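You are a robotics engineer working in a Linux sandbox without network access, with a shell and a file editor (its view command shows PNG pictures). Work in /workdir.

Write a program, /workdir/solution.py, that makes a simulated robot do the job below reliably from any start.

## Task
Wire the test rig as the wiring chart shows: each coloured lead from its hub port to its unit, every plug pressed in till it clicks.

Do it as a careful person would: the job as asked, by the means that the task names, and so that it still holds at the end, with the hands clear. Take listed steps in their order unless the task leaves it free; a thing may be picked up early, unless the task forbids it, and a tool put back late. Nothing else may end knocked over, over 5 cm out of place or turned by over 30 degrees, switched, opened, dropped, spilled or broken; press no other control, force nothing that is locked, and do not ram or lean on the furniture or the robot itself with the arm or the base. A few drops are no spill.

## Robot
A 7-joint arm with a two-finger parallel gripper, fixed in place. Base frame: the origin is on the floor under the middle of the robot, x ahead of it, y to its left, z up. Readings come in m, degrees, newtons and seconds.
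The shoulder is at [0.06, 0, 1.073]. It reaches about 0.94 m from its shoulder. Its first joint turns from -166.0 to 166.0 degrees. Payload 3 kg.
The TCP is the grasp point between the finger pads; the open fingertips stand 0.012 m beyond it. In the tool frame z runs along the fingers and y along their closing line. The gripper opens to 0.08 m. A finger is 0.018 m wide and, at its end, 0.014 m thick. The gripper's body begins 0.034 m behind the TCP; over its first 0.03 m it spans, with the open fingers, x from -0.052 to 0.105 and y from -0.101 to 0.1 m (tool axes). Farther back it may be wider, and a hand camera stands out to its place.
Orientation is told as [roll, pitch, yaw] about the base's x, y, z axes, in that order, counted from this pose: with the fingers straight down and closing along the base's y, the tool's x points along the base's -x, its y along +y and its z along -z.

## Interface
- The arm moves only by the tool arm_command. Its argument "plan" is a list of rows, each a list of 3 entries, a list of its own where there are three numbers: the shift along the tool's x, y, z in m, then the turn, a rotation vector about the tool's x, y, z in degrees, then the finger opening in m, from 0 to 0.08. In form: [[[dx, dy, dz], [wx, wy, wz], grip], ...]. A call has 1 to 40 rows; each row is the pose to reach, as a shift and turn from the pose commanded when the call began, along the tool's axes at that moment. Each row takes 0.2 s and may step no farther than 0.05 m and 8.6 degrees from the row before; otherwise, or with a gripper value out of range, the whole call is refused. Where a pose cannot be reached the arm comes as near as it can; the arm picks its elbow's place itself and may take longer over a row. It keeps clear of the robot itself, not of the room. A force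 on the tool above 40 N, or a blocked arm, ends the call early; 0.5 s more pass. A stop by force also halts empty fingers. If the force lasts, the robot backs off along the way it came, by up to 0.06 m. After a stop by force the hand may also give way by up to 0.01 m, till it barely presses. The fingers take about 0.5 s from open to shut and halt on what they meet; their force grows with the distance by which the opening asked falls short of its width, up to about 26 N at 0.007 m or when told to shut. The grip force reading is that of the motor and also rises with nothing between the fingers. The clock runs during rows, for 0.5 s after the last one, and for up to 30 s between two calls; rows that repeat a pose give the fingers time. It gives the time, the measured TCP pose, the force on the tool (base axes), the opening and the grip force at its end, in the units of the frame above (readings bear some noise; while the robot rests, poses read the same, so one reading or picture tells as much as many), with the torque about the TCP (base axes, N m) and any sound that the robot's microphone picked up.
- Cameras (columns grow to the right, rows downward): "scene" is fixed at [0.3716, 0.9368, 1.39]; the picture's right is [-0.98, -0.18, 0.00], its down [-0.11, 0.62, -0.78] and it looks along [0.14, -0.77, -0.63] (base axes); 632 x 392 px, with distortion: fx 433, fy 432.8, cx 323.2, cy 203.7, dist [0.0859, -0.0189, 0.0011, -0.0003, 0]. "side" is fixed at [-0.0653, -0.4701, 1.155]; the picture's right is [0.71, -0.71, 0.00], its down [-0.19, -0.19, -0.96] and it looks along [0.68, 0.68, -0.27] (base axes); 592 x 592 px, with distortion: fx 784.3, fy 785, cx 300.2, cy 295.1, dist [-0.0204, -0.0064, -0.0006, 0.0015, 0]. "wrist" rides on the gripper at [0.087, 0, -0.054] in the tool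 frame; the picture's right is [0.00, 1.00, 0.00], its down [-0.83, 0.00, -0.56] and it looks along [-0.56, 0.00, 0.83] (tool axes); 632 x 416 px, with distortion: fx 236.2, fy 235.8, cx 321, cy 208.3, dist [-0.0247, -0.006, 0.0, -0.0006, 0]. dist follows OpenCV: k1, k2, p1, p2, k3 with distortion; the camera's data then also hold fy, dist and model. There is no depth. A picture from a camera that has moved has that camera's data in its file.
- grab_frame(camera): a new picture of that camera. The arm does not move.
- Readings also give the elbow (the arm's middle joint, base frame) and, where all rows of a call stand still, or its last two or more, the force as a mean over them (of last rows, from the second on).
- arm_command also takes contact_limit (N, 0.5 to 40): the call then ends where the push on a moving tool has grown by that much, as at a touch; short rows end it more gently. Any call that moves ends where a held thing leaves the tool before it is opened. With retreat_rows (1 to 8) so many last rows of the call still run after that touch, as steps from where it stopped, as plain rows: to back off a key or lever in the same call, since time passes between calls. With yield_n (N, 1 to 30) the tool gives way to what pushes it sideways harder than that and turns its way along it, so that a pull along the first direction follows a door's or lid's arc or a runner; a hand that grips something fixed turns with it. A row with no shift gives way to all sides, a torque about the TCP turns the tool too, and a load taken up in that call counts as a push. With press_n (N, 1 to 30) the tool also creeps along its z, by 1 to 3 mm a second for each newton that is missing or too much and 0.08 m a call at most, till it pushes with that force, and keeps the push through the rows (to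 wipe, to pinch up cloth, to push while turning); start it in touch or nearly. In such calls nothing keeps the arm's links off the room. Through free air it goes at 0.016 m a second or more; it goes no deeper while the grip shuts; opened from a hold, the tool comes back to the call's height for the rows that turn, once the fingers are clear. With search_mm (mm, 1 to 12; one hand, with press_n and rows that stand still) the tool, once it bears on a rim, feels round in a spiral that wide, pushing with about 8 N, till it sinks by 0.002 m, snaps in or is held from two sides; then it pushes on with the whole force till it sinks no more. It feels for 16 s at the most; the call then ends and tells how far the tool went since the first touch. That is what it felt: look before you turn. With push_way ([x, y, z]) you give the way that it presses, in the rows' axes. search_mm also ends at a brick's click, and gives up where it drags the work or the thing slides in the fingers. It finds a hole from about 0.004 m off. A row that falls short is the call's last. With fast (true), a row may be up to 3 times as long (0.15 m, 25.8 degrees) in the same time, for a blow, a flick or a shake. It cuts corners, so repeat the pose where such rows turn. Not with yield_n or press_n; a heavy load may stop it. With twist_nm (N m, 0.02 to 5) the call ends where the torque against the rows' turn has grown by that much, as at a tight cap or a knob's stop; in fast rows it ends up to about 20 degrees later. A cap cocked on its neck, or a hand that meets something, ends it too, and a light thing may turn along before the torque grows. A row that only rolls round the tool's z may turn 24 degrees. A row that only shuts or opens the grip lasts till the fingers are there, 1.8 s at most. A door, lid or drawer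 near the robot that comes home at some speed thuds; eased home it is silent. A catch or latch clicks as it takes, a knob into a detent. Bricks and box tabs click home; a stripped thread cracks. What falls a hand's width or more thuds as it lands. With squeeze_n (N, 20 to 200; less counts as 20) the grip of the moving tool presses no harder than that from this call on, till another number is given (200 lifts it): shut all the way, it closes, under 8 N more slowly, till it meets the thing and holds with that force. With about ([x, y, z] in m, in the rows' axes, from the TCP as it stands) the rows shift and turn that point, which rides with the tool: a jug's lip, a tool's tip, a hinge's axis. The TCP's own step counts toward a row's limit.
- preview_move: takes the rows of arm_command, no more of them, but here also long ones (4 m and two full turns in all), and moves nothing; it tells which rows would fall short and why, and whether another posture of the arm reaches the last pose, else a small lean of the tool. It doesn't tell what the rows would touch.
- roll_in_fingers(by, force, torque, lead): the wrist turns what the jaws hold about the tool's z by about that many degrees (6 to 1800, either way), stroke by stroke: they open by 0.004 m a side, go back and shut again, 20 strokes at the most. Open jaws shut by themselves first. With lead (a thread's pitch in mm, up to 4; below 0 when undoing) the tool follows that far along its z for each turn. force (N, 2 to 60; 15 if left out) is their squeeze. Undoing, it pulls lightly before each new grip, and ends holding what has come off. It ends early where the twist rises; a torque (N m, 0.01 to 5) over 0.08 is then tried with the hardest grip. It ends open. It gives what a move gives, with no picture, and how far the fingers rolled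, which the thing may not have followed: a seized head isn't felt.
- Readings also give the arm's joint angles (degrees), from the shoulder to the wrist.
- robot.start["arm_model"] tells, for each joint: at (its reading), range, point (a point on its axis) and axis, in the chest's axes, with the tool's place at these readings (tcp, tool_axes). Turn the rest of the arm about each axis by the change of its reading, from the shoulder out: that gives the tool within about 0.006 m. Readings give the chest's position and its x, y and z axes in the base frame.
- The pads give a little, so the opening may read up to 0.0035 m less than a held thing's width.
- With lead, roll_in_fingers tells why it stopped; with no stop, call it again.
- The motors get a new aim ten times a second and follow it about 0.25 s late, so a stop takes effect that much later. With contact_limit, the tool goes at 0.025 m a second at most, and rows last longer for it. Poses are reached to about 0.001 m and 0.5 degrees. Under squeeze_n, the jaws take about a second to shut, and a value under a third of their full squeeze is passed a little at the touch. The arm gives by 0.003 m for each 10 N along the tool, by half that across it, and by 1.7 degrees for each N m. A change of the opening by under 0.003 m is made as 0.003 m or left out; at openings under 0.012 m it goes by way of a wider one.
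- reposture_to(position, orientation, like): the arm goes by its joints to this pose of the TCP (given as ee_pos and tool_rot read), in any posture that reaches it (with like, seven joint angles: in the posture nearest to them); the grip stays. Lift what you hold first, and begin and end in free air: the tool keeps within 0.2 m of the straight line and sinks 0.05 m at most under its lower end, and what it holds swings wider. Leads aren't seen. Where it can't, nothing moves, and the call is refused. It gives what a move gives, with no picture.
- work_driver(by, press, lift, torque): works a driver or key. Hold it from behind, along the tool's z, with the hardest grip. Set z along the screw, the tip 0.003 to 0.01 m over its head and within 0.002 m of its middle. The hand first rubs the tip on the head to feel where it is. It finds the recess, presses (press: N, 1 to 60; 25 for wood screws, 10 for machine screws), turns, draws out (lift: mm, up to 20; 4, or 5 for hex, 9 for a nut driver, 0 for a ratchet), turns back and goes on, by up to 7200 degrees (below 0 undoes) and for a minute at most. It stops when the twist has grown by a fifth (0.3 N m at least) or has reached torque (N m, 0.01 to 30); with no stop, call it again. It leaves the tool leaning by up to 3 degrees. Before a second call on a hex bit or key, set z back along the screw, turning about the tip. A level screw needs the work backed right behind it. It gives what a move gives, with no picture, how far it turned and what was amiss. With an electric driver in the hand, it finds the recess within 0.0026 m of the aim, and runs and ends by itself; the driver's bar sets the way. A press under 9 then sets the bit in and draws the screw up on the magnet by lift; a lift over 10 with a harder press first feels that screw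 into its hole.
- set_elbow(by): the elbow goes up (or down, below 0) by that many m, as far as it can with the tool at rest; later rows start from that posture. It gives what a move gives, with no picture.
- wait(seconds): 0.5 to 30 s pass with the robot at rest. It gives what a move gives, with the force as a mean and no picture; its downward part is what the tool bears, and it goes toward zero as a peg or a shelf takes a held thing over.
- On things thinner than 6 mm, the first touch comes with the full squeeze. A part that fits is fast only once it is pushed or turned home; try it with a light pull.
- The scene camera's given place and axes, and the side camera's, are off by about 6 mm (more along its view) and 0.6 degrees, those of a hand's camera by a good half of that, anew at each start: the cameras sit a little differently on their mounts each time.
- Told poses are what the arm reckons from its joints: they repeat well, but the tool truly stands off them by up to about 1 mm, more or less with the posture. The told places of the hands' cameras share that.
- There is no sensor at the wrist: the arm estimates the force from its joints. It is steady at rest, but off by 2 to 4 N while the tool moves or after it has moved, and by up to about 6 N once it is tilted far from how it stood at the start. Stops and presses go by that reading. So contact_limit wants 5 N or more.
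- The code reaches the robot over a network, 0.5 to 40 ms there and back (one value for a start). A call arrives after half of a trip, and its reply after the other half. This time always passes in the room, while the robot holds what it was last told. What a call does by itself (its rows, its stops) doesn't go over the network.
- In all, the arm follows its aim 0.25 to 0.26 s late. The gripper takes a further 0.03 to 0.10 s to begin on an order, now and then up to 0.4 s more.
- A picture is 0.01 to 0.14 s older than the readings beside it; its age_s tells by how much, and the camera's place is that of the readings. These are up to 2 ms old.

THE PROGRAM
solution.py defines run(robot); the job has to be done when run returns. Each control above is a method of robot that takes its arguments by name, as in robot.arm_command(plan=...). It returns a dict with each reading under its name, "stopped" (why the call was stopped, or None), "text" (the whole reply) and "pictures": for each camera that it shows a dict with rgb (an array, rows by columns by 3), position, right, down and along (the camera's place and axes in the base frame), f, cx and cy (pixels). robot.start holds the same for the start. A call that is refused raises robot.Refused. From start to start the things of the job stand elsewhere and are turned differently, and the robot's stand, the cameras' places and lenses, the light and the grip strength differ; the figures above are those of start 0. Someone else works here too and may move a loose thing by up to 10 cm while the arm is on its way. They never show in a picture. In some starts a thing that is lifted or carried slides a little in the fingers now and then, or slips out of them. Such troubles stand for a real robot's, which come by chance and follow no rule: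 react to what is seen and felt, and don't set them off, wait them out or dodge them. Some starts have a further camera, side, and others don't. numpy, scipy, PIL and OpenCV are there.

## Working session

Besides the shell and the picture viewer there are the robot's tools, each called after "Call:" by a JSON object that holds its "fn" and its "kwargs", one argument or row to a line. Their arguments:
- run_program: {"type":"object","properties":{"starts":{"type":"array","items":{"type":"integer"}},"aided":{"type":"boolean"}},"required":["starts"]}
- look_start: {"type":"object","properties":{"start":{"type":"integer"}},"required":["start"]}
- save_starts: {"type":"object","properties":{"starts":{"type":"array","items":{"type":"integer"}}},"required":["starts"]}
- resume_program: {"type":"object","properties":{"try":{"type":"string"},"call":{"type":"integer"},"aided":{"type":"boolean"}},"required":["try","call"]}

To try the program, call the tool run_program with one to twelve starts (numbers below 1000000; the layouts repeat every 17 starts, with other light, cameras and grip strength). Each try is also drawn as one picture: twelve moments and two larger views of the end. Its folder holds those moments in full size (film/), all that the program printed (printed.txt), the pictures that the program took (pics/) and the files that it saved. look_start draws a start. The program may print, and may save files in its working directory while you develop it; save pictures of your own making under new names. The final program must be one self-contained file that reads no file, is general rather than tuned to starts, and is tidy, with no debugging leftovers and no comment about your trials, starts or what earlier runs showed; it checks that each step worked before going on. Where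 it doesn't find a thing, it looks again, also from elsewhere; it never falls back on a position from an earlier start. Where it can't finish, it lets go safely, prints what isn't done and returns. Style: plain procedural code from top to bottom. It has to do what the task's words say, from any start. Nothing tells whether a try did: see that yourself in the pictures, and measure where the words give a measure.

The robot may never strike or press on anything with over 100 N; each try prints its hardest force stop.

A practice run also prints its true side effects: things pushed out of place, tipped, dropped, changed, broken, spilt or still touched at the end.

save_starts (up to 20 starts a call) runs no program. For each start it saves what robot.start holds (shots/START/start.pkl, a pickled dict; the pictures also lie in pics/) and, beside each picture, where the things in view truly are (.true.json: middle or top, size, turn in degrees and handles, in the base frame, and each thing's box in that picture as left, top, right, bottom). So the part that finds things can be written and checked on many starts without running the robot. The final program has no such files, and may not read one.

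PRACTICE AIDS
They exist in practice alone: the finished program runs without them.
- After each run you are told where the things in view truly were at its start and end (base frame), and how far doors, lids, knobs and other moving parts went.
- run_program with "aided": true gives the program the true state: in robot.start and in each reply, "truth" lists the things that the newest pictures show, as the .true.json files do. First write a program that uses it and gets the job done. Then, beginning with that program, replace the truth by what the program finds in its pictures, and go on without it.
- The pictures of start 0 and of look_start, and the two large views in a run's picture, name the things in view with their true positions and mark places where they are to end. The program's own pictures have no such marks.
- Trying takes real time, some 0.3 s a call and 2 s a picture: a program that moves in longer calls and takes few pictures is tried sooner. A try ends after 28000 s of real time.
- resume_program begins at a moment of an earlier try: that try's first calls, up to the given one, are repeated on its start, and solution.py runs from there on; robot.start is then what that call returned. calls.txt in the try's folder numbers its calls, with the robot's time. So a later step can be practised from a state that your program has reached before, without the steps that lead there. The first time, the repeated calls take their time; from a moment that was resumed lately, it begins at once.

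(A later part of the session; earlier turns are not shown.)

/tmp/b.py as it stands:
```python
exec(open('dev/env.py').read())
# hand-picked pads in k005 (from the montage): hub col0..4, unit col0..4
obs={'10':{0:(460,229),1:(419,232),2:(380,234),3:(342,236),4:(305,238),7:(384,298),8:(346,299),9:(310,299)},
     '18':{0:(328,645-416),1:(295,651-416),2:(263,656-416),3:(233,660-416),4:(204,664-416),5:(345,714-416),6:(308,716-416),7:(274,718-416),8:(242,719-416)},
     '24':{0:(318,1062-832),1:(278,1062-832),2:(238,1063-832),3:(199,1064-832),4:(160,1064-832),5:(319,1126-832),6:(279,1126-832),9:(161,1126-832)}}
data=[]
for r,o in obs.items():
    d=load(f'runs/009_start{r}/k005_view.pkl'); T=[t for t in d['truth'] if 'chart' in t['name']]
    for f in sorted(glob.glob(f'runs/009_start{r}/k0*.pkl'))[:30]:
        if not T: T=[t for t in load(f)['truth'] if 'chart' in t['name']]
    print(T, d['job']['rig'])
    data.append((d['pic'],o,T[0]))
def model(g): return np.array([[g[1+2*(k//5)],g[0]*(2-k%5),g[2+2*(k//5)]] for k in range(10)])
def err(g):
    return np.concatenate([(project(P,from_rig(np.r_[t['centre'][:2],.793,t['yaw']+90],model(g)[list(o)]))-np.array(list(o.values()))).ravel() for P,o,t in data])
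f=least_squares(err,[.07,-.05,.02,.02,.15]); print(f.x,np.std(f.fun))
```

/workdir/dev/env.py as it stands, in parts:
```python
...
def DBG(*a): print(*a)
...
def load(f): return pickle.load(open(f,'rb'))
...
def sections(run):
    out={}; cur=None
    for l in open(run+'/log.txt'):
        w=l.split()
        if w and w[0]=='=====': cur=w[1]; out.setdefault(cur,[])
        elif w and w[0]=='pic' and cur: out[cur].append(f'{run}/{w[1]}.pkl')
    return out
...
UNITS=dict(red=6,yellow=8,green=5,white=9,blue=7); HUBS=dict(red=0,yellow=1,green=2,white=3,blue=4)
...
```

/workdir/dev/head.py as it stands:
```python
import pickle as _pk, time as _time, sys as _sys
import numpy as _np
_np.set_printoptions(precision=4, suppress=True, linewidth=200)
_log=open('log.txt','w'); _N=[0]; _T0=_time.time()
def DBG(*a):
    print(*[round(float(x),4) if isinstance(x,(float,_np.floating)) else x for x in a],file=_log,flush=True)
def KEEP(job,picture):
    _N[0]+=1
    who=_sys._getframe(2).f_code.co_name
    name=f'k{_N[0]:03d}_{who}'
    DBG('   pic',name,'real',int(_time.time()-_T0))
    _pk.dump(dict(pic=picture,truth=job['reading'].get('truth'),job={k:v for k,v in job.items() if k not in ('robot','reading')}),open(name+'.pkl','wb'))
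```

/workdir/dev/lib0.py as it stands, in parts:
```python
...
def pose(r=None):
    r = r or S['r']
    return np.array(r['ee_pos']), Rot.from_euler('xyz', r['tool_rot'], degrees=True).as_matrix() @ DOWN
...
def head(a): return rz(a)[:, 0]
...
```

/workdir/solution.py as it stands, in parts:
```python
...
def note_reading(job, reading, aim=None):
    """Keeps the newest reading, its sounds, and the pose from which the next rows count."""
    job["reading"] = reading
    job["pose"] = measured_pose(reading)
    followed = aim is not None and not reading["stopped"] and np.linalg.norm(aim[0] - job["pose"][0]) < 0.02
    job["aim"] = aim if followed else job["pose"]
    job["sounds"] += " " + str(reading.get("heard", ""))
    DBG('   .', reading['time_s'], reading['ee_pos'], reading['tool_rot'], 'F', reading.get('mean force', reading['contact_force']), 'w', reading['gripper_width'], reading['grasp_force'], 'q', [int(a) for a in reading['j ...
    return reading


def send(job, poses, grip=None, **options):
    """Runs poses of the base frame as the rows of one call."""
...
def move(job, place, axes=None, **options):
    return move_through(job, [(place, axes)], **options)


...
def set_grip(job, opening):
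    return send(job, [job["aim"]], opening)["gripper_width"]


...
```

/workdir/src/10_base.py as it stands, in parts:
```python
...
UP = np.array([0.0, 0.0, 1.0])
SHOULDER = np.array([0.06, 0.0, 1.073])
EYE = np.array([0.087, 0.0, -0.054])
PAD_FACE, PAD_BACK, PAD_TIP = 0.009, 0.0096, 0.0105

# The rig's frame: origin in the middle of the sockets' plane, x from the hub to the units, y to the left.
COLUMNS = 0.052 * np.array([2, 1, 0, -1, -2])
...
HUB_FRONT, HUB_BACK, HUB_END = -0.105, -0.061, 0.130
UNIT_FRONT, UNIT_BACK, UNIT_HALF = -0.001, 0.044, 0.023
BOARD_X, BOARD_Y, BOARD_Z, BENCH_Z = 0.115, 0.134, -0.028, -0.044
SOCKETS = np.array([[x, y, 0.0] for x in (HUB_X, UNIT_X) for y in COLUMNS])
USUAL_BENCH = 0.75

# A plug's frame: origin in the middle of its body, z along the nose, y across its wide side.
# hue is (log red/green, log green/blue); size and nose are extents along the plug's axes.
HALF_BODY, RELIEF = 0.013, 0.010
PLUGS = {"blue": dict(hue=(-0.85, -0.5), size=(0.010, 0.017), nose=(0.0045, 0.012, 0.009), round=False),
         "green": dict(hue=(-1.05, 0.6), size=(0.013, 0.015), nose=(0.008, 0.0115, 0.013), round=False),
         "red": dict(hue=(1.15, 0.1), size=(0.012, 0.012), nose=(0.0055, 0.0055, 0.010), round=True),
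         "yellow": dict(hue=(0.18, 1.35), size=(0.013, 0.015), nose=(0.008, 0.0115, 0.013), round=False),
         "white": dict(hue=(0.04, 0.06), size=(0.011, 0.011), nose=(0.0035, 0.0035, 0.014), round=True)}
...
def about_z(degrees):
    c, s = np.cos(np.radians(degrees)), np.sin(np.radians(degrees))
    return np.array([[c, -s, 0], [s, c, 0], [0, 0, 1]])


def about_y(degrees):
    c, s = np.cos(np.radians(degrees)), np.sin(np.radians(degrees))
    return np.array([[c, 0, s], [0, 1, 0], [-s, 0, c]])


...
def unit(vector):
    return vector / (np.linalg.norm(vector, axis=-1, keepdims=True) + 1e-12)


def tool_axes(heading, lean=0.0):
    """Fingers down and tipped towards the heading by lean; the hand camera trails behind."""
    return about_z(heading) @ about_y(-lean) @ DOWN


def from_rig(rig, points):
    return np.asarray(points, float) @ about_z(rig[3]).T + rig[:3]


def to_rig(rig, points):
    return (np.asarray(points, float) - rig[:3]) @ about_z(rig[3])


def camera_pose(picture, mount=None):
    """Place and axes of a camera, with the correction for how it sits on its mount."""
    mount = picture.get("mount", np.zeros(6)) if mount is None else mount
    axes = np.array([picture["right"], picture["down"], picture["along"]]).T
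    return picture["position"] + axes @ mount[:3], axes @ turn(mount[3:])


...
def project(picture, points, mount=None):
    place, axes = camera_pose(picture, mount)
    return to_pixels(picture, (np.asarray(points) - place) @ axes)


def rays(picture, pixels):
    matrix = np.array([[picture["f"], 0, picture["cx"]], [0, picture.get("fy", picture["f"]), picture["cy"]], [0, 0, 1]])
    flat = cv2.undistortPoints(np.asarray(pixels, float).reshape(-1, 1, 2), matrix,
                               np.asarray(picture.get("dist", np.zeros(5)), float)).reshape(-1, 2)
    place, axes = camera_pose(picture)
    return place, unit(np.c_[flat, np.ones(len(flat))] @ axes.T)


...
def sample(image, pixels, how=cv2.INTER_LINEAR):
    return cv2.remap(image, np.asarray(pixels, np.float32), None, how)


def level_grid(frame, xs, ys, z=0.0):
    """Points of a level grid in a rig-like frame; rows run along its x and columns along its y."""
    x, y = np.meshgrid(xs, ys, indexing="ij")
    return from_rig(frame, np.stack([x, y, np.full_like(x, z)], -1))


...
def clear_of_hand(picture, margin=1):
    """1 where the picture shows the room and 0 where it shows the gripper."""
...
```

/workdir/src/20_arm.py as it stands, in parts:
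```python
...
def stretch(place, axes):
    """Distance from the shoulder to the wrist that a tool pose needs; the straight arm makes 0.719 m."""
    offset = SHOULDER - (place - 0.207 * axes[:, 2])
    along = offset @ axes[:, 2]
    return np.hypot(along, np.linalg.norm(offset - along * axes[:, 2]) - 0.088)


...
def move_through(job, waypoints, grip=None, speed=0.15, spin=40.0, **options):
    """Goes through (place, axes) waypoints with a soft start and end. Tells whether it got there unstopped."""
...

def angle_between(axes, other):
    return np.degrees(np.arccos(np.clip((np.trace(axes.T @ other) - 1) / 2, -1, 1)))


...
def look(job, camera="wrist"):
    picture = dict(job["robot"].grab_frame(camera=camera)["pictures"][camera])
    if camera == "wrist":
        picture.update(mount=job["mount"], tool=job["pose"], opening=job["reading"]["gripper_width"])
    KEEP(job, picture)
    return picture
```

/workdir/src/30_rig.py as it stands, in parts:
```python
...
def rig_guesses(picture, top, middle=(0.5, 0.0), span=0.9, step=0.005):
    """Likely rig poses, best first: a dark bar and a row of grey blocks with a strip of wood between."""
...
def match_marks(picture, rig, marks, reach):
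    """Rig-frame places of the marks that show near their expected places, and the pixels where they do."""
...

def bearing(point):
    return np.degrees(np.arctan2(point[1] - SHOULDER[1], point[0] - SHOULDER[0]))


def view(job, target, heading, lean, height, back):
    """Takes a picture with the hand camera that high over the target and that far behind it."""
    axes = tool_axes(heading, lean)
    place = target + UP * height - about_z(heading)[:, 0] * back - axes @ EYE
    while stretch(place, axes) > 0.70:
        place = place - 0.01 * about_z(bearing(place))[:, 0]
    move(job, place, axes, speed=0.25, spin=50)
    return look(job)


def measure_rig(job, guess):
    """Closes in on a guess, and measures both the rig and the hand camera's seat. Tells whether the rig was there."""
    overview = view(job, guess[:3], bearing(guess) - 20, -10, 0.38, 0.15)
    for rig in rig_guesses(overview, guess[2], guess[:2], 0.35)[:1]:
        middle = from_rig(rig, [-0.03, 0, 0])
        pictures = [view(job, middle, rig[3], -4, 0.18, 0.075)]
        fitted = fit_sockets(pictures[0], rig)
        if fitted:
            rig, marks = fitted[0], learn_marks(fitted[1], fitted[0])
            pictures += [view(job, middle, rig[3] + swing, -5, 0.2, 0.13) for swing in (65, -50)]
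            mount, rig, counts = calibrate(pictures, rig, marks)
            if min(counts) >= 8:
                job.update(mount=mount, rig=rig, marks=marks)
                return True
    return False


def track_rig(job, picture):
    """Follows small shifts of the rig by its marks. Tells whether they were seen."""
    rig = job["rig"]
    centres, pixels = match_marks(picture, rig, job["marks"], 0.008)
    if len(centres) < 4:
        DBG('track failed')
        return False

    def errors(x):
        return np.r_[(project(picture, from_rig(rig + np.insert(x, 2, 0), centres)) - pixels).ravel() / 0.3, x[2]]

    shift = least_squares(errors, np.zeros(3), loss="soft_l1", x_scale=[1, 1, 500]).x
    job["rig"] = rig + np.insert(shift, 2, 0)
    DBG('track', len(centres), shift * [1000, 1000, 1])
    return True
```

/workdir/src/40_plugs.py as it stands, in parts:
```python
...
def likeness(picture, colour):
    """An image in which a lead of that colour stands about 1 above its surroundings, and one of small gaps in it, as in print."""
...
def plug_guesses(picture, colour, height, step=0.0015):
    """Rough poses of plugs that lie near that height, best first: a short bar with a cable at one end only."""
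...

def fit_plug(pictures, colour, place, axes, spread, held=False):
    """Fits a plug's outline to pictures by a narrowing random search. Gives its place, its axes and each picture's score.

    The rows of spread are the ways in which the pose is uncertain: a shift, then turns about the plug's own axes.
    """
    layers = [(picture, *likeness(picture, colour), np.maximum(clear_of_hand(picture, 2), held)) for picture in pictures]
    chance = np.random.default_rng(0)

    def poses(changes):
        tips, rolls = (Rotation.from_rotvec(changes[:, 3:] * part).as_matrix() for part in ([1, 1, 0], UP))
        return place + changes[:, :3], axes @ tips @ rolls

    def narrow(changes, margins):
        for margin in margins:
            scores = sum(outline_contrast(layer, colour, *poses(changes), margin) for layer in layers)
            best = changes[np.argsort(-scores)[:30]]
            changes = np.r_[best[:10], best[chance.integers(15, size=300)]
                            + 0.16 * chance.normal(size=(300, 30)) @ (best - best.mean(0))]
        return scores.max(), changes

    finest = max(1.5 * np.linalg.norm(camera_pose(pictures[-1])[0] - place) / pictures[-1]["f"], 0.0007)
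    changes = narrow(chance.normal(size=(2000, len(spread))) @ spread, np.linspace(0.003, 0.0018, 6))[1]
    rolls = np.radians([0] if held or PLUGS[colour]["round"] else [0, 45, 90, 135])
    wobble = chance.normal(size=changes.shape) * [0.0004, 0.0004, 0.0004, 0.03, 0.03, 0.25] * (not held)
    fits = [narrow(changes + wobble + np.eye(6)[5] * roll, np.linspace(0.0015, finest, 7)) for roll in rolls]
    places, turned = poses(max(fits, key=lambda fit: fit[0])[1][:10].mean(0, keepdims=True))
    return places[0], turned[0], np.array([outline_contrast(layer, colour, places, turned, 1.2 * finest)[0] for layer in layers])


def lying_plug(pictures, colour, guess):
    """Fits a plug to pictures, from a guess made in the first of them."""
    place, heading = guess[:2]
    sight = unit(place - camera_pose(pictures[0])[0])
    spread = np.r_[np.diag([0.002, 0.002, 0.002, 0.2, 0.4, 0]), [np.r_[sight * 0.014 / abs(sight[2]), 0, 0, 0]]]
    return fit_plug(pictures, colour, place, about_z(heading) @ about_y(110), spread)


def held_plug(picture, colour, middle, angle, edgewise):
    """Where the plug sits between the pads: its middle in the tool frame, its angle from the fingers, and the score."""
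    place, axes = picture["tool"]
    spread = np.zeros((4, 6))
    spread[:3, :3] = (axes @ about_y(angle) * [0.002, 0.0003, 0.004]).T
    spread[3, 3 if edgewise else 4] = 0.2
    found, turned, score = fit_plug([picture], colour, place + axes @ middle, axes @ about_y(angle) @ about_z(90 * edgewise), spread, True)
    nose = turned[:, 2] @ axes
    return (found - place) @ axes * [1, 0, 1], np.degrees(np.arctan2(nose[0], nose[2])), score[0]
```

```bash
cd /workdir && python3 - <<'E'
s=open('/tmp/b.py').read()
s=s[:s.index('data=[]')]+'''
obs2={'10':{4:(986-632,374),3:(1031-632,375),2:(1076-632,376)},'18':{k:(x-632,y-416) for k,(x,y) in zip((4,3,2,1,0),((843,797),(888,793),(934,790),(980,787),(1026,784)))},
 '24':{k:(x-632,y-832) for k,(x,y) in zip((3,2,1,0),((862,1174),(912,1181),(961,1188),(1009,1195)))}}
data=[(i,load(f'runs/009_start{r}/k00{n}_view.pkl')['pic'],O[r]) for i,r in enumerate(obs) for n,O in ((5,obs),(6,obs2))]
def model(g): return np.array([[g[1]*(k//5),g[0]*(2-k%5),g[2+(k//5)]] for k in range(10)])
def err(g): return np.concatenate([(project(P,from_rig(np.r_[g[4+3*i:6+3*i],.793,g[6+3*i]],model(g)[list(o)]))-np.array(list(o.values()))).ravel() for i,P,o in data])
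f=least_squares(err,[.07,.05,.02,.15,1,.3,0,1,.2,0,.95,-.35,-44]); print(f.x,np.std(f.fun))
g=f.x; P=data[2][1]; fr=np.r_[g[7:9],.793,g[9]]; e,w=rays(P,[(181,637-416),(355,612-416),(379,763-416),(205,765-416)])
e=to_rig(fr,e); w=w@about_z(fr[3]); n=np.array([g[3]-g[2],0,-g[1]]); print(e+w*((np.array([0,0,g[2]])-e)@n/(w@n))[:,None])
'''
exec(s)
E
```

```text
[  0.0781   0.0667   0.0174   0.1324   1.0002   0.4231 -15.2089   0.953    0.1179   3.0781   0.944   -0.4083 -39.0491] 1.2922255486508951
[[-0.036  -0.2074 -0.0446]
 [-0.0308  0.2089 -0.0356]
 [ 0.1167  0.2085  0.2185]
 [ 0.1221 -0.2059  0.2279]]
```

```bash
cd /workdir && python3 - <<'E'
s=open('src/40_plugs.py').read()
s=s[:s.index("\n\ndef held_plug")]
s=s.replace("def fit_plug(pictures, colour, place, axes, spread, held=False):","def fit_plug(pictures, colour, place, axes, spread, rolls=()):")
s=s.replace("np.maximum(clear_of_hand(picture, 2), held)","clear_of_hand(picture, 2)")
i=s.index("    rolls = np.radians([0] if held"); j=s.index("    places, turned = poses(max(")
s=s[:i]+'''    wobble = chance.normal(size=changes.shape) * [0.0004, 0.0004, 0.0004, 0.03, 0.03, 0.25]
    starts = [changes + wobble + np.eye(6)[5] * np.radians(roll) for roll in rolls] or [changes]
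    fits = [narrow(start, np.linspace(0.0015, finest, 7)) for start in starts]
'''+s[j:]
s=s.replace("about_z(heading) @ about_y(110), spread)","about_z(heading) @ about_y(110), spread,\n                    [0] if PLUGS[colour][\"round\"] else [0, 45, 90, 135])")
open('src/40_plugs.py','w').write(s)

s=open('src/10_base.py').read()
s=s.replace('''
# A plug's frame''','''
# The chart's frame: at the sockets' height under the middle of its hub row, x into its face, which leans back.
CHART_PADS = np.array([[x, 1.5 * y, z] for x, z in ((0.0, 0.0174), (0.0667, 0.1324)) for y in COLUMNS])
CHART_FOOT, CHART_HALF, CHART_TOP, CHART_SLOPE = -0.035, 0.21, 0.225, 1.73

# A plug's frame''')
s=s.replace("EYE = np.array([0.087, 0.0, -0.054])\n","EYE = np.array([0.087, 0.0, -0.054])\nPAD_MIDDLE = np.array([0.0, 0.0, 0.003])\n")
s=s.replace('''def from_rig(rig, points):''','''def bearing(point):
    return np.degrees(np.arctan2(point[1] - SHOULDER[1], point[0] - SHOULDER[0]))


def from_rig(rig, points):''')
open('src/10_base.py','w').write(s)

s=open('src/20_arm.py').read()
s=s.replace('''def angle_between(axes, other):''','''def wrist_heading(place, axes):
    """The tool's heading, counted within the one turn that the wrist can make there."""
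    lowest = bearing(place) - 150
    return lowest + (np.degrees(np.arctan2(-axes[0, 1], axes[1, 1])) - lowest) % 360


def route(job, place, axes, height):
    """Waypoints that rise to a height, cross over with the wrist turning the way it can, and come down at a pose."""
    start, end = (np.r_[point[:2], max(point[2], height)] for point in (job["aim"][0], place))
    headings = wrist_heading(*job["aim"]), wrist_heading(place, axes)
    between = [(start + share * (end - start), tool_axes(headings[0] + share * (headings[1] - headings[0])))
               for share in (0.33, 0.67) if abs(headings[1] - headings[0]) > 150]
    return [(start, None)] + between + [(end, axes), (place, axes)]


def travel(job, place, axes, grip=None):
    return move_through(job, route(job, place, axes, job["rig"][2] + 0.16), grip, speed=0.22, spin=50)


def angle_between(axes, other):''')
s+='''

def view(job, target, heading, lean, height, back):
    """Takes a picture, with empty open fingers, from that high over the target and that far behind it."""
    axes = tool_axes(heading, lean)
    place = target + UP * height - about_z(heading)[:, 0] * back - axes @ EYE
    while stretch(place, axes) > 0.70:
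        place = place - 0.01 * about_z(bearing(place))[:, 0]
    travel(job, place, axes, 0.08)
    return look(job)
'''
open('src/20_arm.py','w').write(s)

s=open('src/30_rig.py').read()
s=s[:s.index("def bearing(point)")]+s[s.index("def measure_rig"):s.index("def track_rig")]+'''def find_rig(job):
    """Tries what the fixed cameras suggest, then looks over the bench with the hand camera."""
    top = job["rig"][2]
    for camera in ("scene", "side", "scene"):
        if camera in job["robot"].start["pictures"]:
            if any(measure_rig(job, guess) for guess in rig_guesses(look(job, camera), top)[:2]):
                return True
    return any(measure_rig(job, np.r_[about_z(way)[:2, 0] * 0.7, top, 0]) for way in (30, 0, 60, -30, -60))


def fit_marks(job, picture, rig, reach):
    """The rig pose near a given one that fits the marks in a picture, or None."""
    centres, pixels = match_marks(picture, rig, job["marks"], reach)
    if len(centres) < 5:
        return None

    def errors(x):
        return np.r_[(project(picture, from_rig(rig + np.insert(x, 2, 0), centres)) - pixels).ravel() / 0.3, x[2]]

    shift = least_squares(errors, np.zeros(3), loss="soft_l1", x_scale=[1, 1, 500]).x
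    DBG('track', len(centres), shift * [1000, 1000, 1])
    return rig + np.insert(shift, 2, 0)


def track_rig(job, picture):
    """Finds the rig again in a picture, also if it has been moved. Tells whether it was seen."""
    rig = fit_marks(job, picture, job["rig"], 0.008)
    if rig is None:
        DBG('track failed')
        for guess in rig_guesses(picture, job["rig"][2], job["rig"][:2], 0.3):
            rough = fit_marks(job, picture, guess, 0.018)
            rig = None if rough is None else fit_marks(job, picture, rough, 0.004)
            if rig is not None:
                break
    if rig is not None:
        job["rig"] = rig
    return rig is not None
'''
open('src/30_rig.py','w').write(s)
E
cat > src/50_chart.py <<'E'


# ---------------------------------------------------------------- reading the chart

def read_chart(picture, top, step=0.004):
    """Finds the chart's two rows of coloured pads. Gives its frame and each colour's (unit, hub) sockets, or None."""
    pads = []
    for colour in PLUGS:
        image = likeness(picture, colour)[0]
        blobs, ground = (cv2.morphologyEx(image, cv2.MORPH_OPEN, np.ones((size, size))) for size in (5, 17))
        pads.append(cv2.GaussianBlur(np.minimum((blobs - ground) * clear_of_hand(picture, 6), 0.7), (0, 0), 1.5))
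    any_pad = np.max([pad * (0.3 if colour == "white" else 1) for colour, pad in zip(PLUGS, pads)], 0)
    eye, lens = camera_pose(picture)
    ahead = np.r_[eye[:2], top, np.degrees(np.arctan2(lens[1, 2], lens[0, 2]))]
    places = level_grid(ahead, np.arange(0.25, 0.85, step), np.arange(-0.45, 0.45, step))
    levels = {z: sample(any_pad, project(picture, places + UP * z)) for z in set(CHART_PADS[:, 2])}
    best = (-1.0, None)
    for swing in range(-60, 61, 2):
        shifts = np.round(CHART_PADS @ about_z(swing).T / step).astype(int)
        total = sum(np.roll(levels[pad[2]], -shift[:2], (0, 1)) for pad, shift in zip(CHART_PADS, shifts))
        if total.max() > best[0]:
            best = (total.max(), np.r_[places.reshape(-1, 3)[total.argmax()], ahead[3] + swing])
    pixels = project(picture, from_rig(best[1], CHART_PADS)).reshape(2, 5, 2)
    shown = np.array([sample(cv2.dilate(pad, np.ones((3, 3))), pixels) for pad in pads])
    columns = shown.argmax(2)
    ranked = np.sort(shown, 2)
    DBG('chart', best, ranked[..., -1].min(), (ranked[..., -2] / (ranked[..., -1] + 1e-6)).max())
    if (ranked[..., -1] < 0.08 + 1.5 * ranked[..., -2]).any() or any(len(set(row)) < 5 for row in columns.T):
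        return None
    return best[1], {colour: (5 + int(at_unit), int(at_hub)) for colour, (at_hub, at_unit) in zip(PLUGS, columns)}


def find_chart(job):
    """Looks about from over the rig until the chart is read."""
    for swing, back in ((-30, 0.15), (-45, 0.05), (-15, 0.1), (15, 0.15), (-70, 0.15), (50, 0.15)):
        rig = job["rig"]
        found = read_chart(view(job, rig[:3], bearing(rig) + swing, 40, 0.27, back), rig[2])
        if found:
            job["chart"], job["wiring"] = found
            return True
    return False
E
cat > /tmp/b.py <<'E'
exec(open('dev/env.py').read())
for run in sorted(glob.glob('runs/009*')):
    t=time.time(); print(read_chart(load(run+'/k005_view.pkl')['pic'],.793),time.time()-t)
E
python3 /tmp/b.py
```

```text
chart (np.float32(4.5262637), array([  1.0048,   0.4229,   0.793 , -15.915 ])) 0.0 0.99910825
None 0.08138847351074219
chart (np.float32(5.6333456), array([0.9491, 0.1221, 0.793 , 1.0417])) 0.058833677 0.9991773
None 0.0710456371307373
chart (np.float32(5.1853533), array([  0.9494,  -0.4147,   0.793 , -41.7091])) 1.3636506e-07 0.99490786
None 0.0722956657409668
chart (np.float32(5.2225432), array([  0.8605,   0.4098,   0.793 , -12.8699])) 0.015728438 0.9975394
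None 0.06900501251220703
chart (np.float32(4.4805655), array([0.9565, 0.3533, 0.793 , 5.7905])) 0.00015774654 0.99968916
None 0.07411408424377441
```

```bash
cd /workdir && cat > src/60_grasp.py <<'E'


# ---------------------------------------------------------------- picking a plug up

def box_points(low, high, step):
    return np.stack(np.meshgrid(*[np.linspace(a, b, int(np.ceil((b - a) / step)) + 1) for a, b in zip(low, high)]), -1).reshape(-1, 3)


def hand_points(opening):
    """Points on the fingertips, and on the rest of the hand with some room to spare, in the tool frame."""
    inner = opening / 2
    finger = np.r_[box_points((-0.009, inner - 0.005, -0.006), (0.009, inner + 0.0145, 0.012), 0.01),
                   box_points((-0.012, inner + 0.012, -0.022), (0.012, inner + 0.03, -0.022), 0.012)]
    return np.r_[finger, finger * [1, -1, 1],
                 box_points((-0.021, -0.104, -0.031), (0.021, 0.104, -0.031), 0.016),
                 box_points((-0.033, -0.104, -0.045), (0.033, 0.104, -0.045), 0.022),
                 box_points((-0.056, -0.021, -0.09), (-0.056, 0.021, -0.047), 0.015),
                 box_points((0.072, -0.017, -0.085), (0.12, 0.017, -0.04), 0.016),
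                 box_points((-0.05, -0.05, -0.25), (0.05, 0.05, -0.1), 0.1)]


def skyline(job, points):
    """The height of the known things (bench, rig, seated plugs, chart) under each point."""
    x, y, _ = np.moveaxis(to_rig(job["rig"], points), -1, 0)
    height = np.full(x.shape, BENCH_Z + 0.001)
    for front, back, top in ((-BOARD_X, BOARD_X, BOARD_Z), (HUB_FRONT, HUB_BACK, 0), (UNIT_FRONT, UNIT_BACK, 0), (0.052, BOARD_X, 0.029)):
        height[(x > front - 0.002) & (x < back + 0.002) & (np.abs(y) < BOARD_Y + 0.002)] = top
    for socket in job["seated"]:
        height[np.hypot(x - SOCKETS[socket, 0], y - SOCKETS[socket, 1]) < 0.012] = 2 * HALF_BODY + RELIEF
    x, y, _ = np.moveaxis(to_rig(job["chart"], points), -1, 0)
    chart = np.minimum(BENCH_Z + CHART_SLOPE * (x - CHART_FOOT), CHART_TOP + 0.02)
    return job["rig"][2] + np.maximum(height, np.where(np.abs(y) < CHART_HALF + 0.01, chart, -1))


def room_for(job, places, axes, opening, floor=0.0):
    """For many tool poses: whether the arm reaches them with the hand clear of the known things."""
    points = hand_points(opening) @ np.swapaxes(axes, 1, 2) + places[:, None]
    clear = (points[..., 2] > np.maximum(skyline(job, points), floor)).all(1)
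    return np.array([free and stretch(place, turned) < 0.712 for free, place, turned in zip(clear, places, axes)])


def plan_grasp(job, colour, place, axes):
    """The best grip on the rear of a plug's body: (cost, tool place, tool axes, opening), or None."""
    plug = PLUGS[colour]
    opening = np.hypot(*plug["size"]) + 0.004 if not plug["round"] else plug["size"][1] + 0.011
    floor = min(place[2] - plug["size"][0] / 2 - 0.0005, job["rig"][2] + BENCH_Z + 0.005)
    options = []
    for roll in range(0, 360, 10):
        frame = axes @ about_z(roll)
        askew = 0 if plug["round"] else abs((roll + 90) % 180 - 90)
        if abs(frame[2, 1]) > 0.65:
            continue
        for angle in range(35, 111, 5):
            tool = frame @ about_y(-angle)
            for shallow in (0.0, 0.003, 0.005, 0.0065, 0.0075, 0.0085):
                cost = (abs(angle - 43) / 20 + 2 * (angle > WIPE_RANGE) + 80 * shallow + 3 * abs(frame[2, 1])
                        + min((askew / 22) ** 2, 2 + ((90 - askew) / 22) ** 2) + 2 * (1 + tool[2, 2]))
                if tool[2, 2] < -0.66:
                    options.append((cost, place + frame @ [shallow, 0, -0.006] - tool @ PAD_MIDDLE, tool, opening))
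    options.sort(key=lambda option: option[0])
    for first in range(0, len(options), 100):
        some = options[first:first + 100]
        free = room_for(job, np.array([o[1] for o in some]), np.array([o[2] for o in some]), opening, floor)
        if free.any():
            return some[free.argmax()]
    return None


def loose_guesses(job, picture, colour):
    """Plug guesses but for those on the chart or in a socket; those beside the rig come first."""
    eye, rig = camera_pose(picture)[0], job["rig"]
    kept = []
    for place, heading, score in plug_guesses(picture, colour, rig[2] - 0.028):
        x, y, _ = to_rig(rig, place)
        behind, along, _ = to_rig(job["chart"], place)
        seated = from_rig(rig, SOCKETS[sorted(job["seated"])] + UP * HALF_BODY)
        in_socket = (np.linalg.norm(np.cross(seated - eye, unit(place - eye)), axis=1) < 0.012).any()
        if not in_socket and not (behind > CHART_FOOT and abs(along) < CHART_HALF + 0.1):
            kept.append((place, heading, score - 0.3 * (abs(x) < BOARD_X + 0.01 and abs(y) < BOARD_Y + 0.01)))
    return sorted(kept, key=lambda guess: -guess[2])


def inspect(job, colour, spot):
    """Looks at a spot from two sides. Gives the loose plugs of that colour there, each with the best grip on it."""
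    heading = job["rig"][3] if np.abs(to_rig(job["rig"], spot)[1]) < 0.17 else job["chart"][3]
    pictures = [view(job, spot + about_z(heading)[:, 1] * side, heading, -10, 0.21, 0.09) for side in (0.065, -0.065)]
    track_rig(job, pictures[0])
    plugs = []
    for order in (1, -1):
        for guess in loose_guesses(job, pictures[::order][0], colour)[:4]:
            place, axes, scores = lying_plug(pictures[::order], colour, guess)
            DBG('fit', colour, to_rig(job['rig'], place), axes[:, 2] @ about_z(job['rig'][3]), guess[2], scores)
            if scores.mean() > (0.86 if colour == "white" else 0.72) and scores.min() > 0.6:
                plugs.append((place, axes, plan_grasp(job, colour, place, axes)))
        if plugs:
            break
    return plugs


def find_loose_plugs(job, colour, expected=None):
    """Looks where a plug is expected, if anywhere, and then over the bench all round the rig."""
    plugs = [] if expected is None else inspect(job, colour, expected)
    for ahead, aside in ((0, -0.22), (-0.12, -0.08), (0, 0.22), (0.05, -0.42)):
        if plugs:
            break
        heading = job["chart"][3]
        picture = view(job, job["rig"][:3] + about_z(heading) @ [ahead, aside, 0], heading, -18, 0.33, 0.08)
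        track_rig(job, picture)
        for guess in loose_guesses(job, picture, colour)[:2]:
            if not plugs and guess[2] > 0.4:
                plugs = inspect(job, colour, guess[0])
    return plugs


def grip_side(job, colour):
    """Across which of its axes (0 or 1) the fingers hold the plug's body, or None if they don't."""
    size = np.array(PLUGS[colour]["size"])
    misfit = np.abs(job["reading"]["gripper_width"] + 0.0008 - size)
    return None if misfit.min() > 0.0013 else int(misfit[1] <= misfit[0])


def pick(job, colour, place, axes, grasp):
    """Takes a last look and grips the plug. Gives how it sits in the hand, or None."""
    _, spot, tool, opening = grasp
    above = spot - 0.035 * tool[:, 2] + 0.008 * UP
    if not travel(job, above, tool, opening):
        return None
    picture = look(job)
    across = np.linalg.svd([place - camera_pose(picture)[0]])[2][1:]
    place, axes, score = fit_plug([picture], colour, place, axes, np.c_[0.002 * across, np.zeros((2, 3))])
    DBG('last look', score, 'cost', grasp[0], 'tool z', tool[:, 2] @ about_z(job['rig'][3]), 'y', tool[:, 1] @ about_z(job['rig'][3]))
    grasp = plan_grasp(job, colour, place, axes)
    if score[0] < 0.5 or grasp is None or angle_between(tool, grasp[2]) > 25:
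        return None
    _, spot, tool, _ = grasp
    move(job, spot + 0.006 * UP, tool, speed=0.04)
    move(job, spot, speed=0.01, contact_limit=6)
    spot, tool = job["pose"]
    set_grip(job, 0)
    side = grip_side(job, colour)
    if side is None:
        let_go(job)
        return None
    middle, nose = (place - spot) @ tool * [1, 0, 1], unit(axes[:, 2] @ tool * [1, 0, 1])
    pivot = middle + nose * ((PAD_MIDDLE - middle) @ nose)
    held = dict(colour=colour, side=side, pivot=pivot, angle=np.degrees(np.arctan2(nose[0], nose[2])),
                length=(middle - pivot) @ nose + HALF_BODY + PLUGS[colour]["nose"][2])
    DBG('held', held)
    TP(job, colour, 'picked')
    return held


def let_go(job):
    set_grip(job, max(job["reading"]["gripper_width"], 0.012) + 0.012)
    place, axes = job["aim"]
    move(job, place + 0.012 * UP - 0.07 * axes[:, 2], speed=0.08)
E
cat > src/70_insert.py <<'E'


# ---------------------------------------------------------------- plugging in

def holding(job, held):
    return grip_side(job, held["colour"]) is not None


def held_tip(held):
    return held["pivot"] + about_y(held["angle"])[:, 2] * held["length"]


def upright_at(job, held, point, swing=0.0):
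    """The tool pose that holds the plug upright with its tip at a point of the rig."""
    axes = tool_axes(job["rig"][3] + swing, held["angle"])
    return from_rig(job["rig"], point) - axes @ held_tip(held), axes


def over_rig(job, x, y, z, lean):
    return from_rig(job["rig"], [x, y, z]), tool_axes(job["rig"][3], lean)


def free_column(job, socket):
    """The place along the hub, nearest to a socket, where no plug stands."""
    return min((SOCKETS[port, 1] for port in range(5) if port not in job["seated"]), key=lambda y: abs(y - SOCKETS[socket, 1]))


def bring_lead(job, column, landing):
    """Lifts a whole lead clear, and lays its free end down before the hub on the way to the rig."""
    place, axes = job["aim"]
    high = np.r_[place[:2], job["rig"][2] + 0.31] - 0.04 * axes[:, 2] * [1, 1, 0]
    while stretch(high, axes) > 0.70:
        high = high - 0.01 * about_z(bearing(high))[:, 0]
    return (move(job, high, speed=0.12) and move_through(job, route(job, *over_rig(job, -0.23, landing, 0.3, 15), 0))
            and move_through(job, [over_rig(job, -0.225, landing, 0.215, 15), over_rig(job, -0.15, (landing + column) / 2, 0.15, 12),
                                   over_rig(job, -0.08, column, 0.14, 5)]))


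def bring_end(job, column):
    """Raises the free end of a lead before the hub, and takes it along to a column."""
    x, y, z = to_rig(job["rig"], job["aim"][0])
    height = 0.06 if x < HUB_FRONT - 0.02 else 0.09
    return move_through(job, [(from_rig(job["rig"], [x, y, max(z + 0.02, height - 0.03)]), None),
                              over_rig(job, -0.14, (y + column) / 2, height, 10), over_rig(job, -0.115, column, 0.08, 10)], speed=0.08)


def tip_on_edge(job, held, column):
    """Turns a plug that lies across the fingers nose down, by lowering its tail on the hub's front edge in a light grip."""
    def beside_edge(z):
        place, axes = over_rig(job, HUB_FRONT - 0.0125, column, z, 0)
        return place - axes @ held["pivot"], axes

    move_through(job, [beside_edge(0.05), beside_edge(0.012)], speed=0.08)
    set_grip(job, job["reading"]["gripper_width"] - 0.0005)
    done = move(job, *beside_edge(-0.015), speed=0.012)
    set_grip(job, 0)
    TP(job, held['colour'], 'tipped')
    held["angle"] = 48.0
    return move(job, *beside_edge(0.08), speed=0.08) and done


def square_up(job, held, column, lean):
    """Draws the nose against the back of the hub in a light grip, till the plug is upright with its tip at a known place."""
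    held["angle"] = lean
    face = HUB_BACK + PLUGS[held["colour"]]["nose"][1 - held["side"]] / 2
    before = job["rig"]
    if not move(job, *upright_at(job, held, [face + 0.022, column, 0.02]), speed=0.08):
        return False
    track_rig(job, look(job))
    if np.linalg.norm(job["rig"][:2] - before[:2]) > 0.005:
        return False
    move(job, *upright_at(job, held, [face + 0.022, column, -0.01]), speed=0.03)
    set_grip(job, job["reading"]["gripper_width"] - 0.0005)
    done = move(job, *upright_at(job, held, [face, column, -0.006]), speed=0.014)
    set_grip(job, 0)
    TP(job, held['colour'], 'wiped')
    return move_through(job, [upright_at(job, held, [face + 0.002, column, z]) for z in (-0.005, 0.012)], speed=0.03) and done


def lean_on(job, place, axes, lead):
    """Aims the tool that far below where it is, over a place. The arm is a spring: about 2 N for each mm that it lags."""
    send(job, [(np.r_[place[:2], job["pose"][0][2] - lead], axes)] * 2)
    DBG('lean', lead, 'depth', 1000 * (place[2] - job['pose'][0][2]), np.array(job['reading']['contact_force']) @ about_z(job['rig'][3]), job['sounds'].strip())
    return place[2] - job["pose"][0][2]


def feel_length(job, held, socket, swing):
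    """Touches the flat beside a socket with the tip, to learn how far the plug sticks out. Tells whether that is plausible."""
    place, axes = upright_at(job, held, SOCKETS[socket] + [-0.015, 0, 0], swing)
    if not move_through(job, [(place + 0.012 * UP, axes), (place + 0.001 * UP, axes)], speed=0.06):
        return False
    depth = place[2] - job["pose"][0][2]
    for _ in range(5):
        before, depth = depth, lean_on(job, place, axes, 0.003)
        if depth - before < 0.0009 or depth > 0.005:
            break
    DBG('felt', 1000 * depth)
    held["length"] -= depth
    move(job, place + (0.004 - depth) * UP, axes, speed=0.04)
    return abs(depth) < 0.004


def force_on_tool(job):
    return np.array(job["reading"].get("mean force", job["reading"]["contact_force"]))


def press_home(job, place, axes, rest):
    """Presses an entered plug down ever harder, giving way sideways, until it clicks."""
    lead = 0.007
    for _ in range(12):
        force = force_on_tool(job) - rest
        if "snap" in job["sounds"] or force[2] > 31 or job["reading"]["stopped"]:
            break
        place = place + np.clip(0.00012 * force, -0.0005, 0.0005) * [1, 1, 0]
        lead = min(lead + 0.0016, 0.022)
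        lean_on(job, place, axes, lead)
    lean_on(job, place, axes, 0)
    return "snap" in job["sounds"]


def push_in(job, held, socket, swing):
    """Feels for the socket round its expected place, and presses the plug home. Gives whether it entered and clicked."""
    job["sounds"] = job["sounds"].replace("snap", "")
    for dx, dy in ((0, 0), (0, 1), (0, -1), (-1, 0), (1, 0), (-1, 1), (-1, -1), (1, 1), (1, -1), (0, 2), (0, -2), (-2, 0), (2, 0)):
        place, axes = upright_at(job, held, SOCKETS[socket] + 0.0016 * np.array([dx, dy, 0]), swing)
        send(job, [(place + 0.003 * UP, axes)] * 2)
        if not holding(job, held):
            break
        rest = force_on_tool(job)
        if any(lean_on(job, place, axes, lead) > 0.0024 for lead in (0.006, 0.005, 0.006)):
            DBG('ENTERED', dx, dy)
            return True, press_home(job, place, axes, rest)
        send(job, [(place + 0.003 * UP, axes)])
    return False, False


def choose_stance(job, held, socket):
    """The turn about the plug and the lean with which the hand has room at a socket, or None."""
    swings = (0, 25, -25, 40, -40) if PLUGS[held["colour"]]["round"] else (0,) if held["side"] else (90, -90)
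    for lean in (28, 20, 12):
        for swing in swings:
            seat = SOCKETS[socket] - UP * (PLUGS[held["colour"]]["nose"][2] - 0.004)
            place, axes = upright_at(job, dict(held, angle=lean), seat, swing)
            if room_for(job, place[None], axes[None], 0.025)[0]:
                return swing, lean
    return None


def insert(job, held, socket):
    """From over the hub: sets the held plug upright and presses it into its socket. Tells whether it clicked."""
    column = free_column(job, socket)
    for attempt in range(3):
        if not (holding(job, held) and track_rig(job, look(job))):
            return False
        stance = choose_stance(job, held, socket)
        DBG('stance', stance)
        if stance is None:
            return False
        if (held["angle"] > WIPE_RANGE or attempt) and not tip_on_edge(job, held, column):
            return False
        squared = dict(held)
        if square_up(job, squared, column, stance[1]) and holding(job, held) and feel_length(job, squared, socket, stance[0]):
            entered, clicked = push_in(job, squared, socket, stance[0])
            TP(job, held['colour'], 'pressed')
            if clicked:
                return True
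        move(job, job["aim"][0] + 0.03 * UP, speed=0.03)
        move(job, *over_rig(job, -0.1, column, 0.1, 10), speed=0.08)
    return False


def put_down(job, y):
    """Lays the held plug on the bench before the hub."""
    move_through(job, [over_rig(job, -0.15, y, z, 0) for z in (0.08, 0.005)], speed=0.08)
    move(job, *over_rig(job, -0.15, y, BENCH_Z + 0.025, 0), contact_limit=6)
    let_go(job)
E
cat > src/90_run.py <<'E'


# ---------------------------------------------------------------- the job

def lead_order(wiring):
    """An order that keeps the hub port before each unit empty till that unit is plugged, at least for the flat plugs."""
    left, order = list(wiring), []
    while left:
        order.append(min(left, key=lambda colour: sum(2 - PLUGS[other]["round"] for other in left
                                                      if other != colour and wiring[other][0] == 5 + wiring[colour][1])))
        left.remove(order[-1])
    return order


def connect(job, colour, socket):
    """Gets a loose plug of that colour into a socket, starting again when it is lost or sits badly in the fingers."""
    at_unit, at_hub = job["wiring"][colour]
    landing = SOCKETS[at_unit, 1] + 0.06 * np.sign(SOCKETS[at_hub, 1] - SOCKETS[at_unit, 1])
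    for attempt in range(5):
        DBG('=====', f'{colour}{socket}_{attempt}')
        plugs = find_loose_plugs(job, colour, from_rig(job["rig"], [-0.14, landing, -0.028]) if socket == at_hub else None)
        plugs = [plug for plug in plugs if plug[2] is not None]
        if not plugs:
            continue
        inward = np.mean(job["taken_from"] or [SHOULDER], 0)
        plug = min(plugs, key=lambda plug: plug[2][0] + 30 * np.linalg.norm(plug[0] - inward))
        held = pick(job, colour, *plug)
        if held is None:
            continue
        if socket == at_unit:
            job["taken_from"].append(plug[0])
            bring_lead(job, free_column(job, socket), landing)
        else:
            bring_end(job, free_column(job, socket))
        if insert(job, held, socket):
            job["seated"].add(socket)
            let_go(job)
            return True
        if holding(job, held):
            put_down(job, SOCKETS[at_unit, 1] * 0.5 + 0.06 * (-1) ** attempt)
        else:
            let_go(job)
    return False


def run(robot):
    job = dict(robot=robot, grip=0.08, sounds="", mount=np.zeros(6), rig=np.array([0, 0, USUAL_BENCH - BENCH_Z, 0]),
               seated=set(), taken_from=[])
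    note_reading(job, robot.start)
    if not (find_rig(job) and find_chart(job)):
        print("Nothing is wired: the rig or its chart was not found.")
        return
    DBG(job['wiring'], job['rig'], job['chart'])
    for colour in lead_order(job["wiring"]):
        if not all(connect(job, colour, socket) for socket in job["wiring"][colour]):
            print(f"The {colour} lead is not wired.")
    view(job, job["rig"][:3], job["rig"][3], 0, 0.3, 0.2)
E
sed -i 's/^HALF_BODY, RELIEF = 0.013, 0.010/HALF_BODY, RELIEF = 0.013, 0.010\nWIPE_RANGE = 62/' src/10_base.py
cat >> dev/head.py <<'E'
def TP(job,c,tag=''):
    T=[t for t in job['reading'].get('truth') or [] if t['name']==c+' plug']
    if T:
        p,A=job['pose']; t=min(T,key=lambda t:_np.linalg.norm(t['centre']-p))
        DBG('   true',tag,c,'rig',to_rig(job['rig'],t['centre']),'tool',(t['centre']-p)@A,'yaw',round(t['yaw']-job['rig'][3]),'tilt',t['tilt'])
E
cat > dev/build.sh <<'E'
cd /workdir; cat dev/head.py src/*.py "$@" > solution.py; python3 -m pyflakes solution.py 2>/dev/null; python3 -c "import ast;ast.parse(open('solution.py').read())"
E
cat > /tmp/b.py <<'E'
exec(open('dev/env.py').read())
W={c:(UNITS[c],HUBS[c]) for c in PLUGS}; print(lead_order(W))
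for r,ch in (('18',[0.9491, 0.1221, 0.793 , 1.0417]),('10',[1.0048,0.4229,0.793,-15.9])):
  run='runs/009_start'+r; seated=set()
  for col,fs in sections(run).items():
    D=[load(f) for f in fs]; job=dict(D[0]['job'],chart=np.array(ch),seated=seated)
    for P in ([d['pic'] for d in D[:2]],[d['pic'] for d in D[-4:-2]]):
      for g in loose_guesses(job,P[0],col)[:2]:
        p,A,s=lying_plug(P,col,g)
        if s.min()<.7: continue
        t=time.time(); G=plan_grasp(job,col,p,A)
        print(col,p,A[:,2],G and (round(G[0],2),G[2][:,2].round(2),round(np.degrees(np.arccos(G[2][:,2]@A[:,2])))),round(time.time()-t,2))
    for k in W[col]:
        print('  ',[choose_stance(job,dict(colour=col,side=sd,pivot=np.array([-.005,0,.008]),length=.019+PLUGS[col]['nose'][2]),k) for sd in (1,0)],end=''); seated.add(k)
    print()
E
python3 /tmp/b.py; sh dev/build.sh
```

```text
['blue', 'green', 'red', 'yellow', 'white']
blue [0.6548 0.0915 0.7579] [ 0.0778  0.9689 -0.235 ] (np.float64(1.12), array([ 0.04,  0.52, -0.85]), 45) 0.01
blue [0.6978 0.0908 0.7604] [ 0.1544  0.9463 -0.2841] (np.float64(2.05), array([ 0.14,  0.46, -0.88]), 45) 0.01
blue [0.5119 0.2611 0.7613] [-0.8178 -0.0071 -0.5754] (np.float64(0.79), array([-0.17,  0.06, -0.98]), 45) 0.01
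   [(0, 28), None]   [(0, 28), (90, 28)]
green [0.8172 0.09   0.7624] [0.0283 0.9992 0.0282] (np.float64(2.65), array([-0.08,  0.73, -0.68]), 45) 0.01
green [0.861  0.0899 0.7628] [0.0243 0.9984 0.0503] (np.float64(7.41), array([ 0.16,  0.05, -0.99]), 90) 0.02
green [0.5157 0.3757 0.769 ] [-0.7785 -0.173  -0.6033] (np.float64(2.33), array([-0.15,  0.03, -0.99]), 45) 0.01
green [0.6239 0.3727 0.7729] [0.4983 0.867  0.0051] None 0.02
   [(0, 28), None]   [(0, 28), (-90, 28)]
red [0.7355 0.0914 0.7612] [ 0.0251  0.9987 -0.0452] (np.float64(1.15), array([ 0.02,  0.67, -0.74]), 45) 0.01
red [0.779  0.0908 0.7608] [ 0.0469  0.996  -0.076 ] (np.float64(1.37), array([ 0.07,  0.65, -0.76]), 45) 0.01
red [0.5123 0.4191 0.764 ] [-0.7195 -0.2517 -0.6472] (np.float64(0.16), array([-0.08, -0.01, -1.  ]), 45) 0.01
   [(0, 28), (0, 28)]   [(0, 28), (0, 28)]
yellow [0.4906 0.0937 0.7583] [-0.0518  0.9693 -0.2402] (np.float64(0.88), array([-0.05,  0.51, -0.86]), 45) 0.01
yellow [0.5349 0.0924 0.7596] [-0.0093  0.993  -0.1181] (np.float64(3.37), array([-0.03,  0.62, -0.79]), 45) 0.01
   [(0, 28), None]   [(0, 28), (-90, 28)]
white [0.6209 0.0926 0.7587] [ 0.0012  0.9676 -0.2525] (np.float64(1.0), array([ 0.03,  0.51, -0.86]), 45) 0.01
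white [0.5765 0.093  0.7593] [-0.039   0.9896 -0.1382] (np.float64(1.1), array([-0.04,  0.6 , -0.8 ]), 45) 0.01
white [0.5336 0.3007 0.7709] [-0.0725 -0.695  -0.7153] (np.float64(1.84), array([ 0.32, -0.08, -0.95]), 45) 0.02
   [(25, 28), (25, 28)]   [(0, 28), (0, 28)]
blue [0.6464 0.2241 0.7594] [ 0.0608  0.9708 -0.2319] (np.float64(1.58), array([ 0.1 ,  0.52, -0.85]), 45) 0.01
blue [0.69   0.2249 0.7601] [ 0.0942  0.9724 -0.2133] (np.float64(2.27), array([ 0.13,  0.53, -0.84]), 45) 0.01
blue [0.5291 0.3975 0.7636] [-0.7434  0.3191 -0.5878] (np.float64(0.38), array([-0.14,  0.07, -0.99]), 45) 0.01
   [(0, 28), None]   [(0, 28), (90, 28)]
green [0.8096 0.2267 0.762 ] [-0.0166  0.9995  0.0261] (np.float64(4.11), array([-0.  ,  0.73, -0.69]), 45) 0.01
green [0.8578 0.2274 0.7589] [ 0.2503  0.9478 -0.1976] (np.float64(1.75), array([ 0.24,  0.51, -0.83]), 45) 0.01
green [0.4877 0.5302 0.7611] [-0.9644  0.0511 -0.2593] (np.float64(3.06), array([-0.5 ,  0.07, -0.87]), 45) 0.01
   [(0, 28), None]   [(0, 28), (-90, 28)]
red [0.728  0.2259 0.761 ] [ 0.0265  0.9963 -0.0822] (np.float64(1.19), array([ 0.04,  0.65, -0.76]), 45) 0.01
red [0.7712 0.2267 0.7608] [-0.0037  0.9987 -0.0507] (np.float64(1.38), array([-0.04,  0.67, -0.74]), 45) 0.01
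red [0.5479 0.6286 0.7572] [-0.777   0.5568 -0.2936] (np.float64(1.54), array([-0.2 ,  0.25, -0.95]), 55) 0.01
   [(0, 28), (0, 28)]   [(0, 28), (0, 28)]
yellow [0.4835 0.2199 0.7614] [-0.0283  0.9995 -0.0122] (np.float64(1.57), array([ 0.02,  0.7 , -0.71]), 45) 0.01
yellow [0.527  0.2208 0.7609] [-0.0325  0.9983 -0.0478] (np.float64(1.21), array([-0.04,  0.67, -0.74]), 45) 0.01
yellow [0.5196 0.4846 0.7658] [-0.8124  0.2038 -0.5463] (np.float64(0.57), array([-0.13, -0.03, -0.99]), 50) 0.02
   [(0, 28), None]   [(0, 28), (90, 20)]
white [0.612  0.2245 0.763 ] [-0.0209  0.9657 -0.2588] (np.float64(0.99), array([ 0.04,  0.5 , -0.86]), 45) 0.01
white [0.5685 0.2234 0.7627] [-0.0672  0.9634 -0.2596] (np.float64(0.95), array([ 0.01,  0.5 , -0.87]), 45) 0.01
white [0.5191 0.4206 0.7661] [-0.7648  0.1611 -0.6238] (np.float64(0.27), array([-0.12, -0.02, -0.99]), 45) 0.01
white [0.7508 0.3758 0.8082] [-0.9287 -0.2972  0.2216] None 0.02
   [(25, 28), (25, 28)]   [(0, 28), (0, 28)]
```

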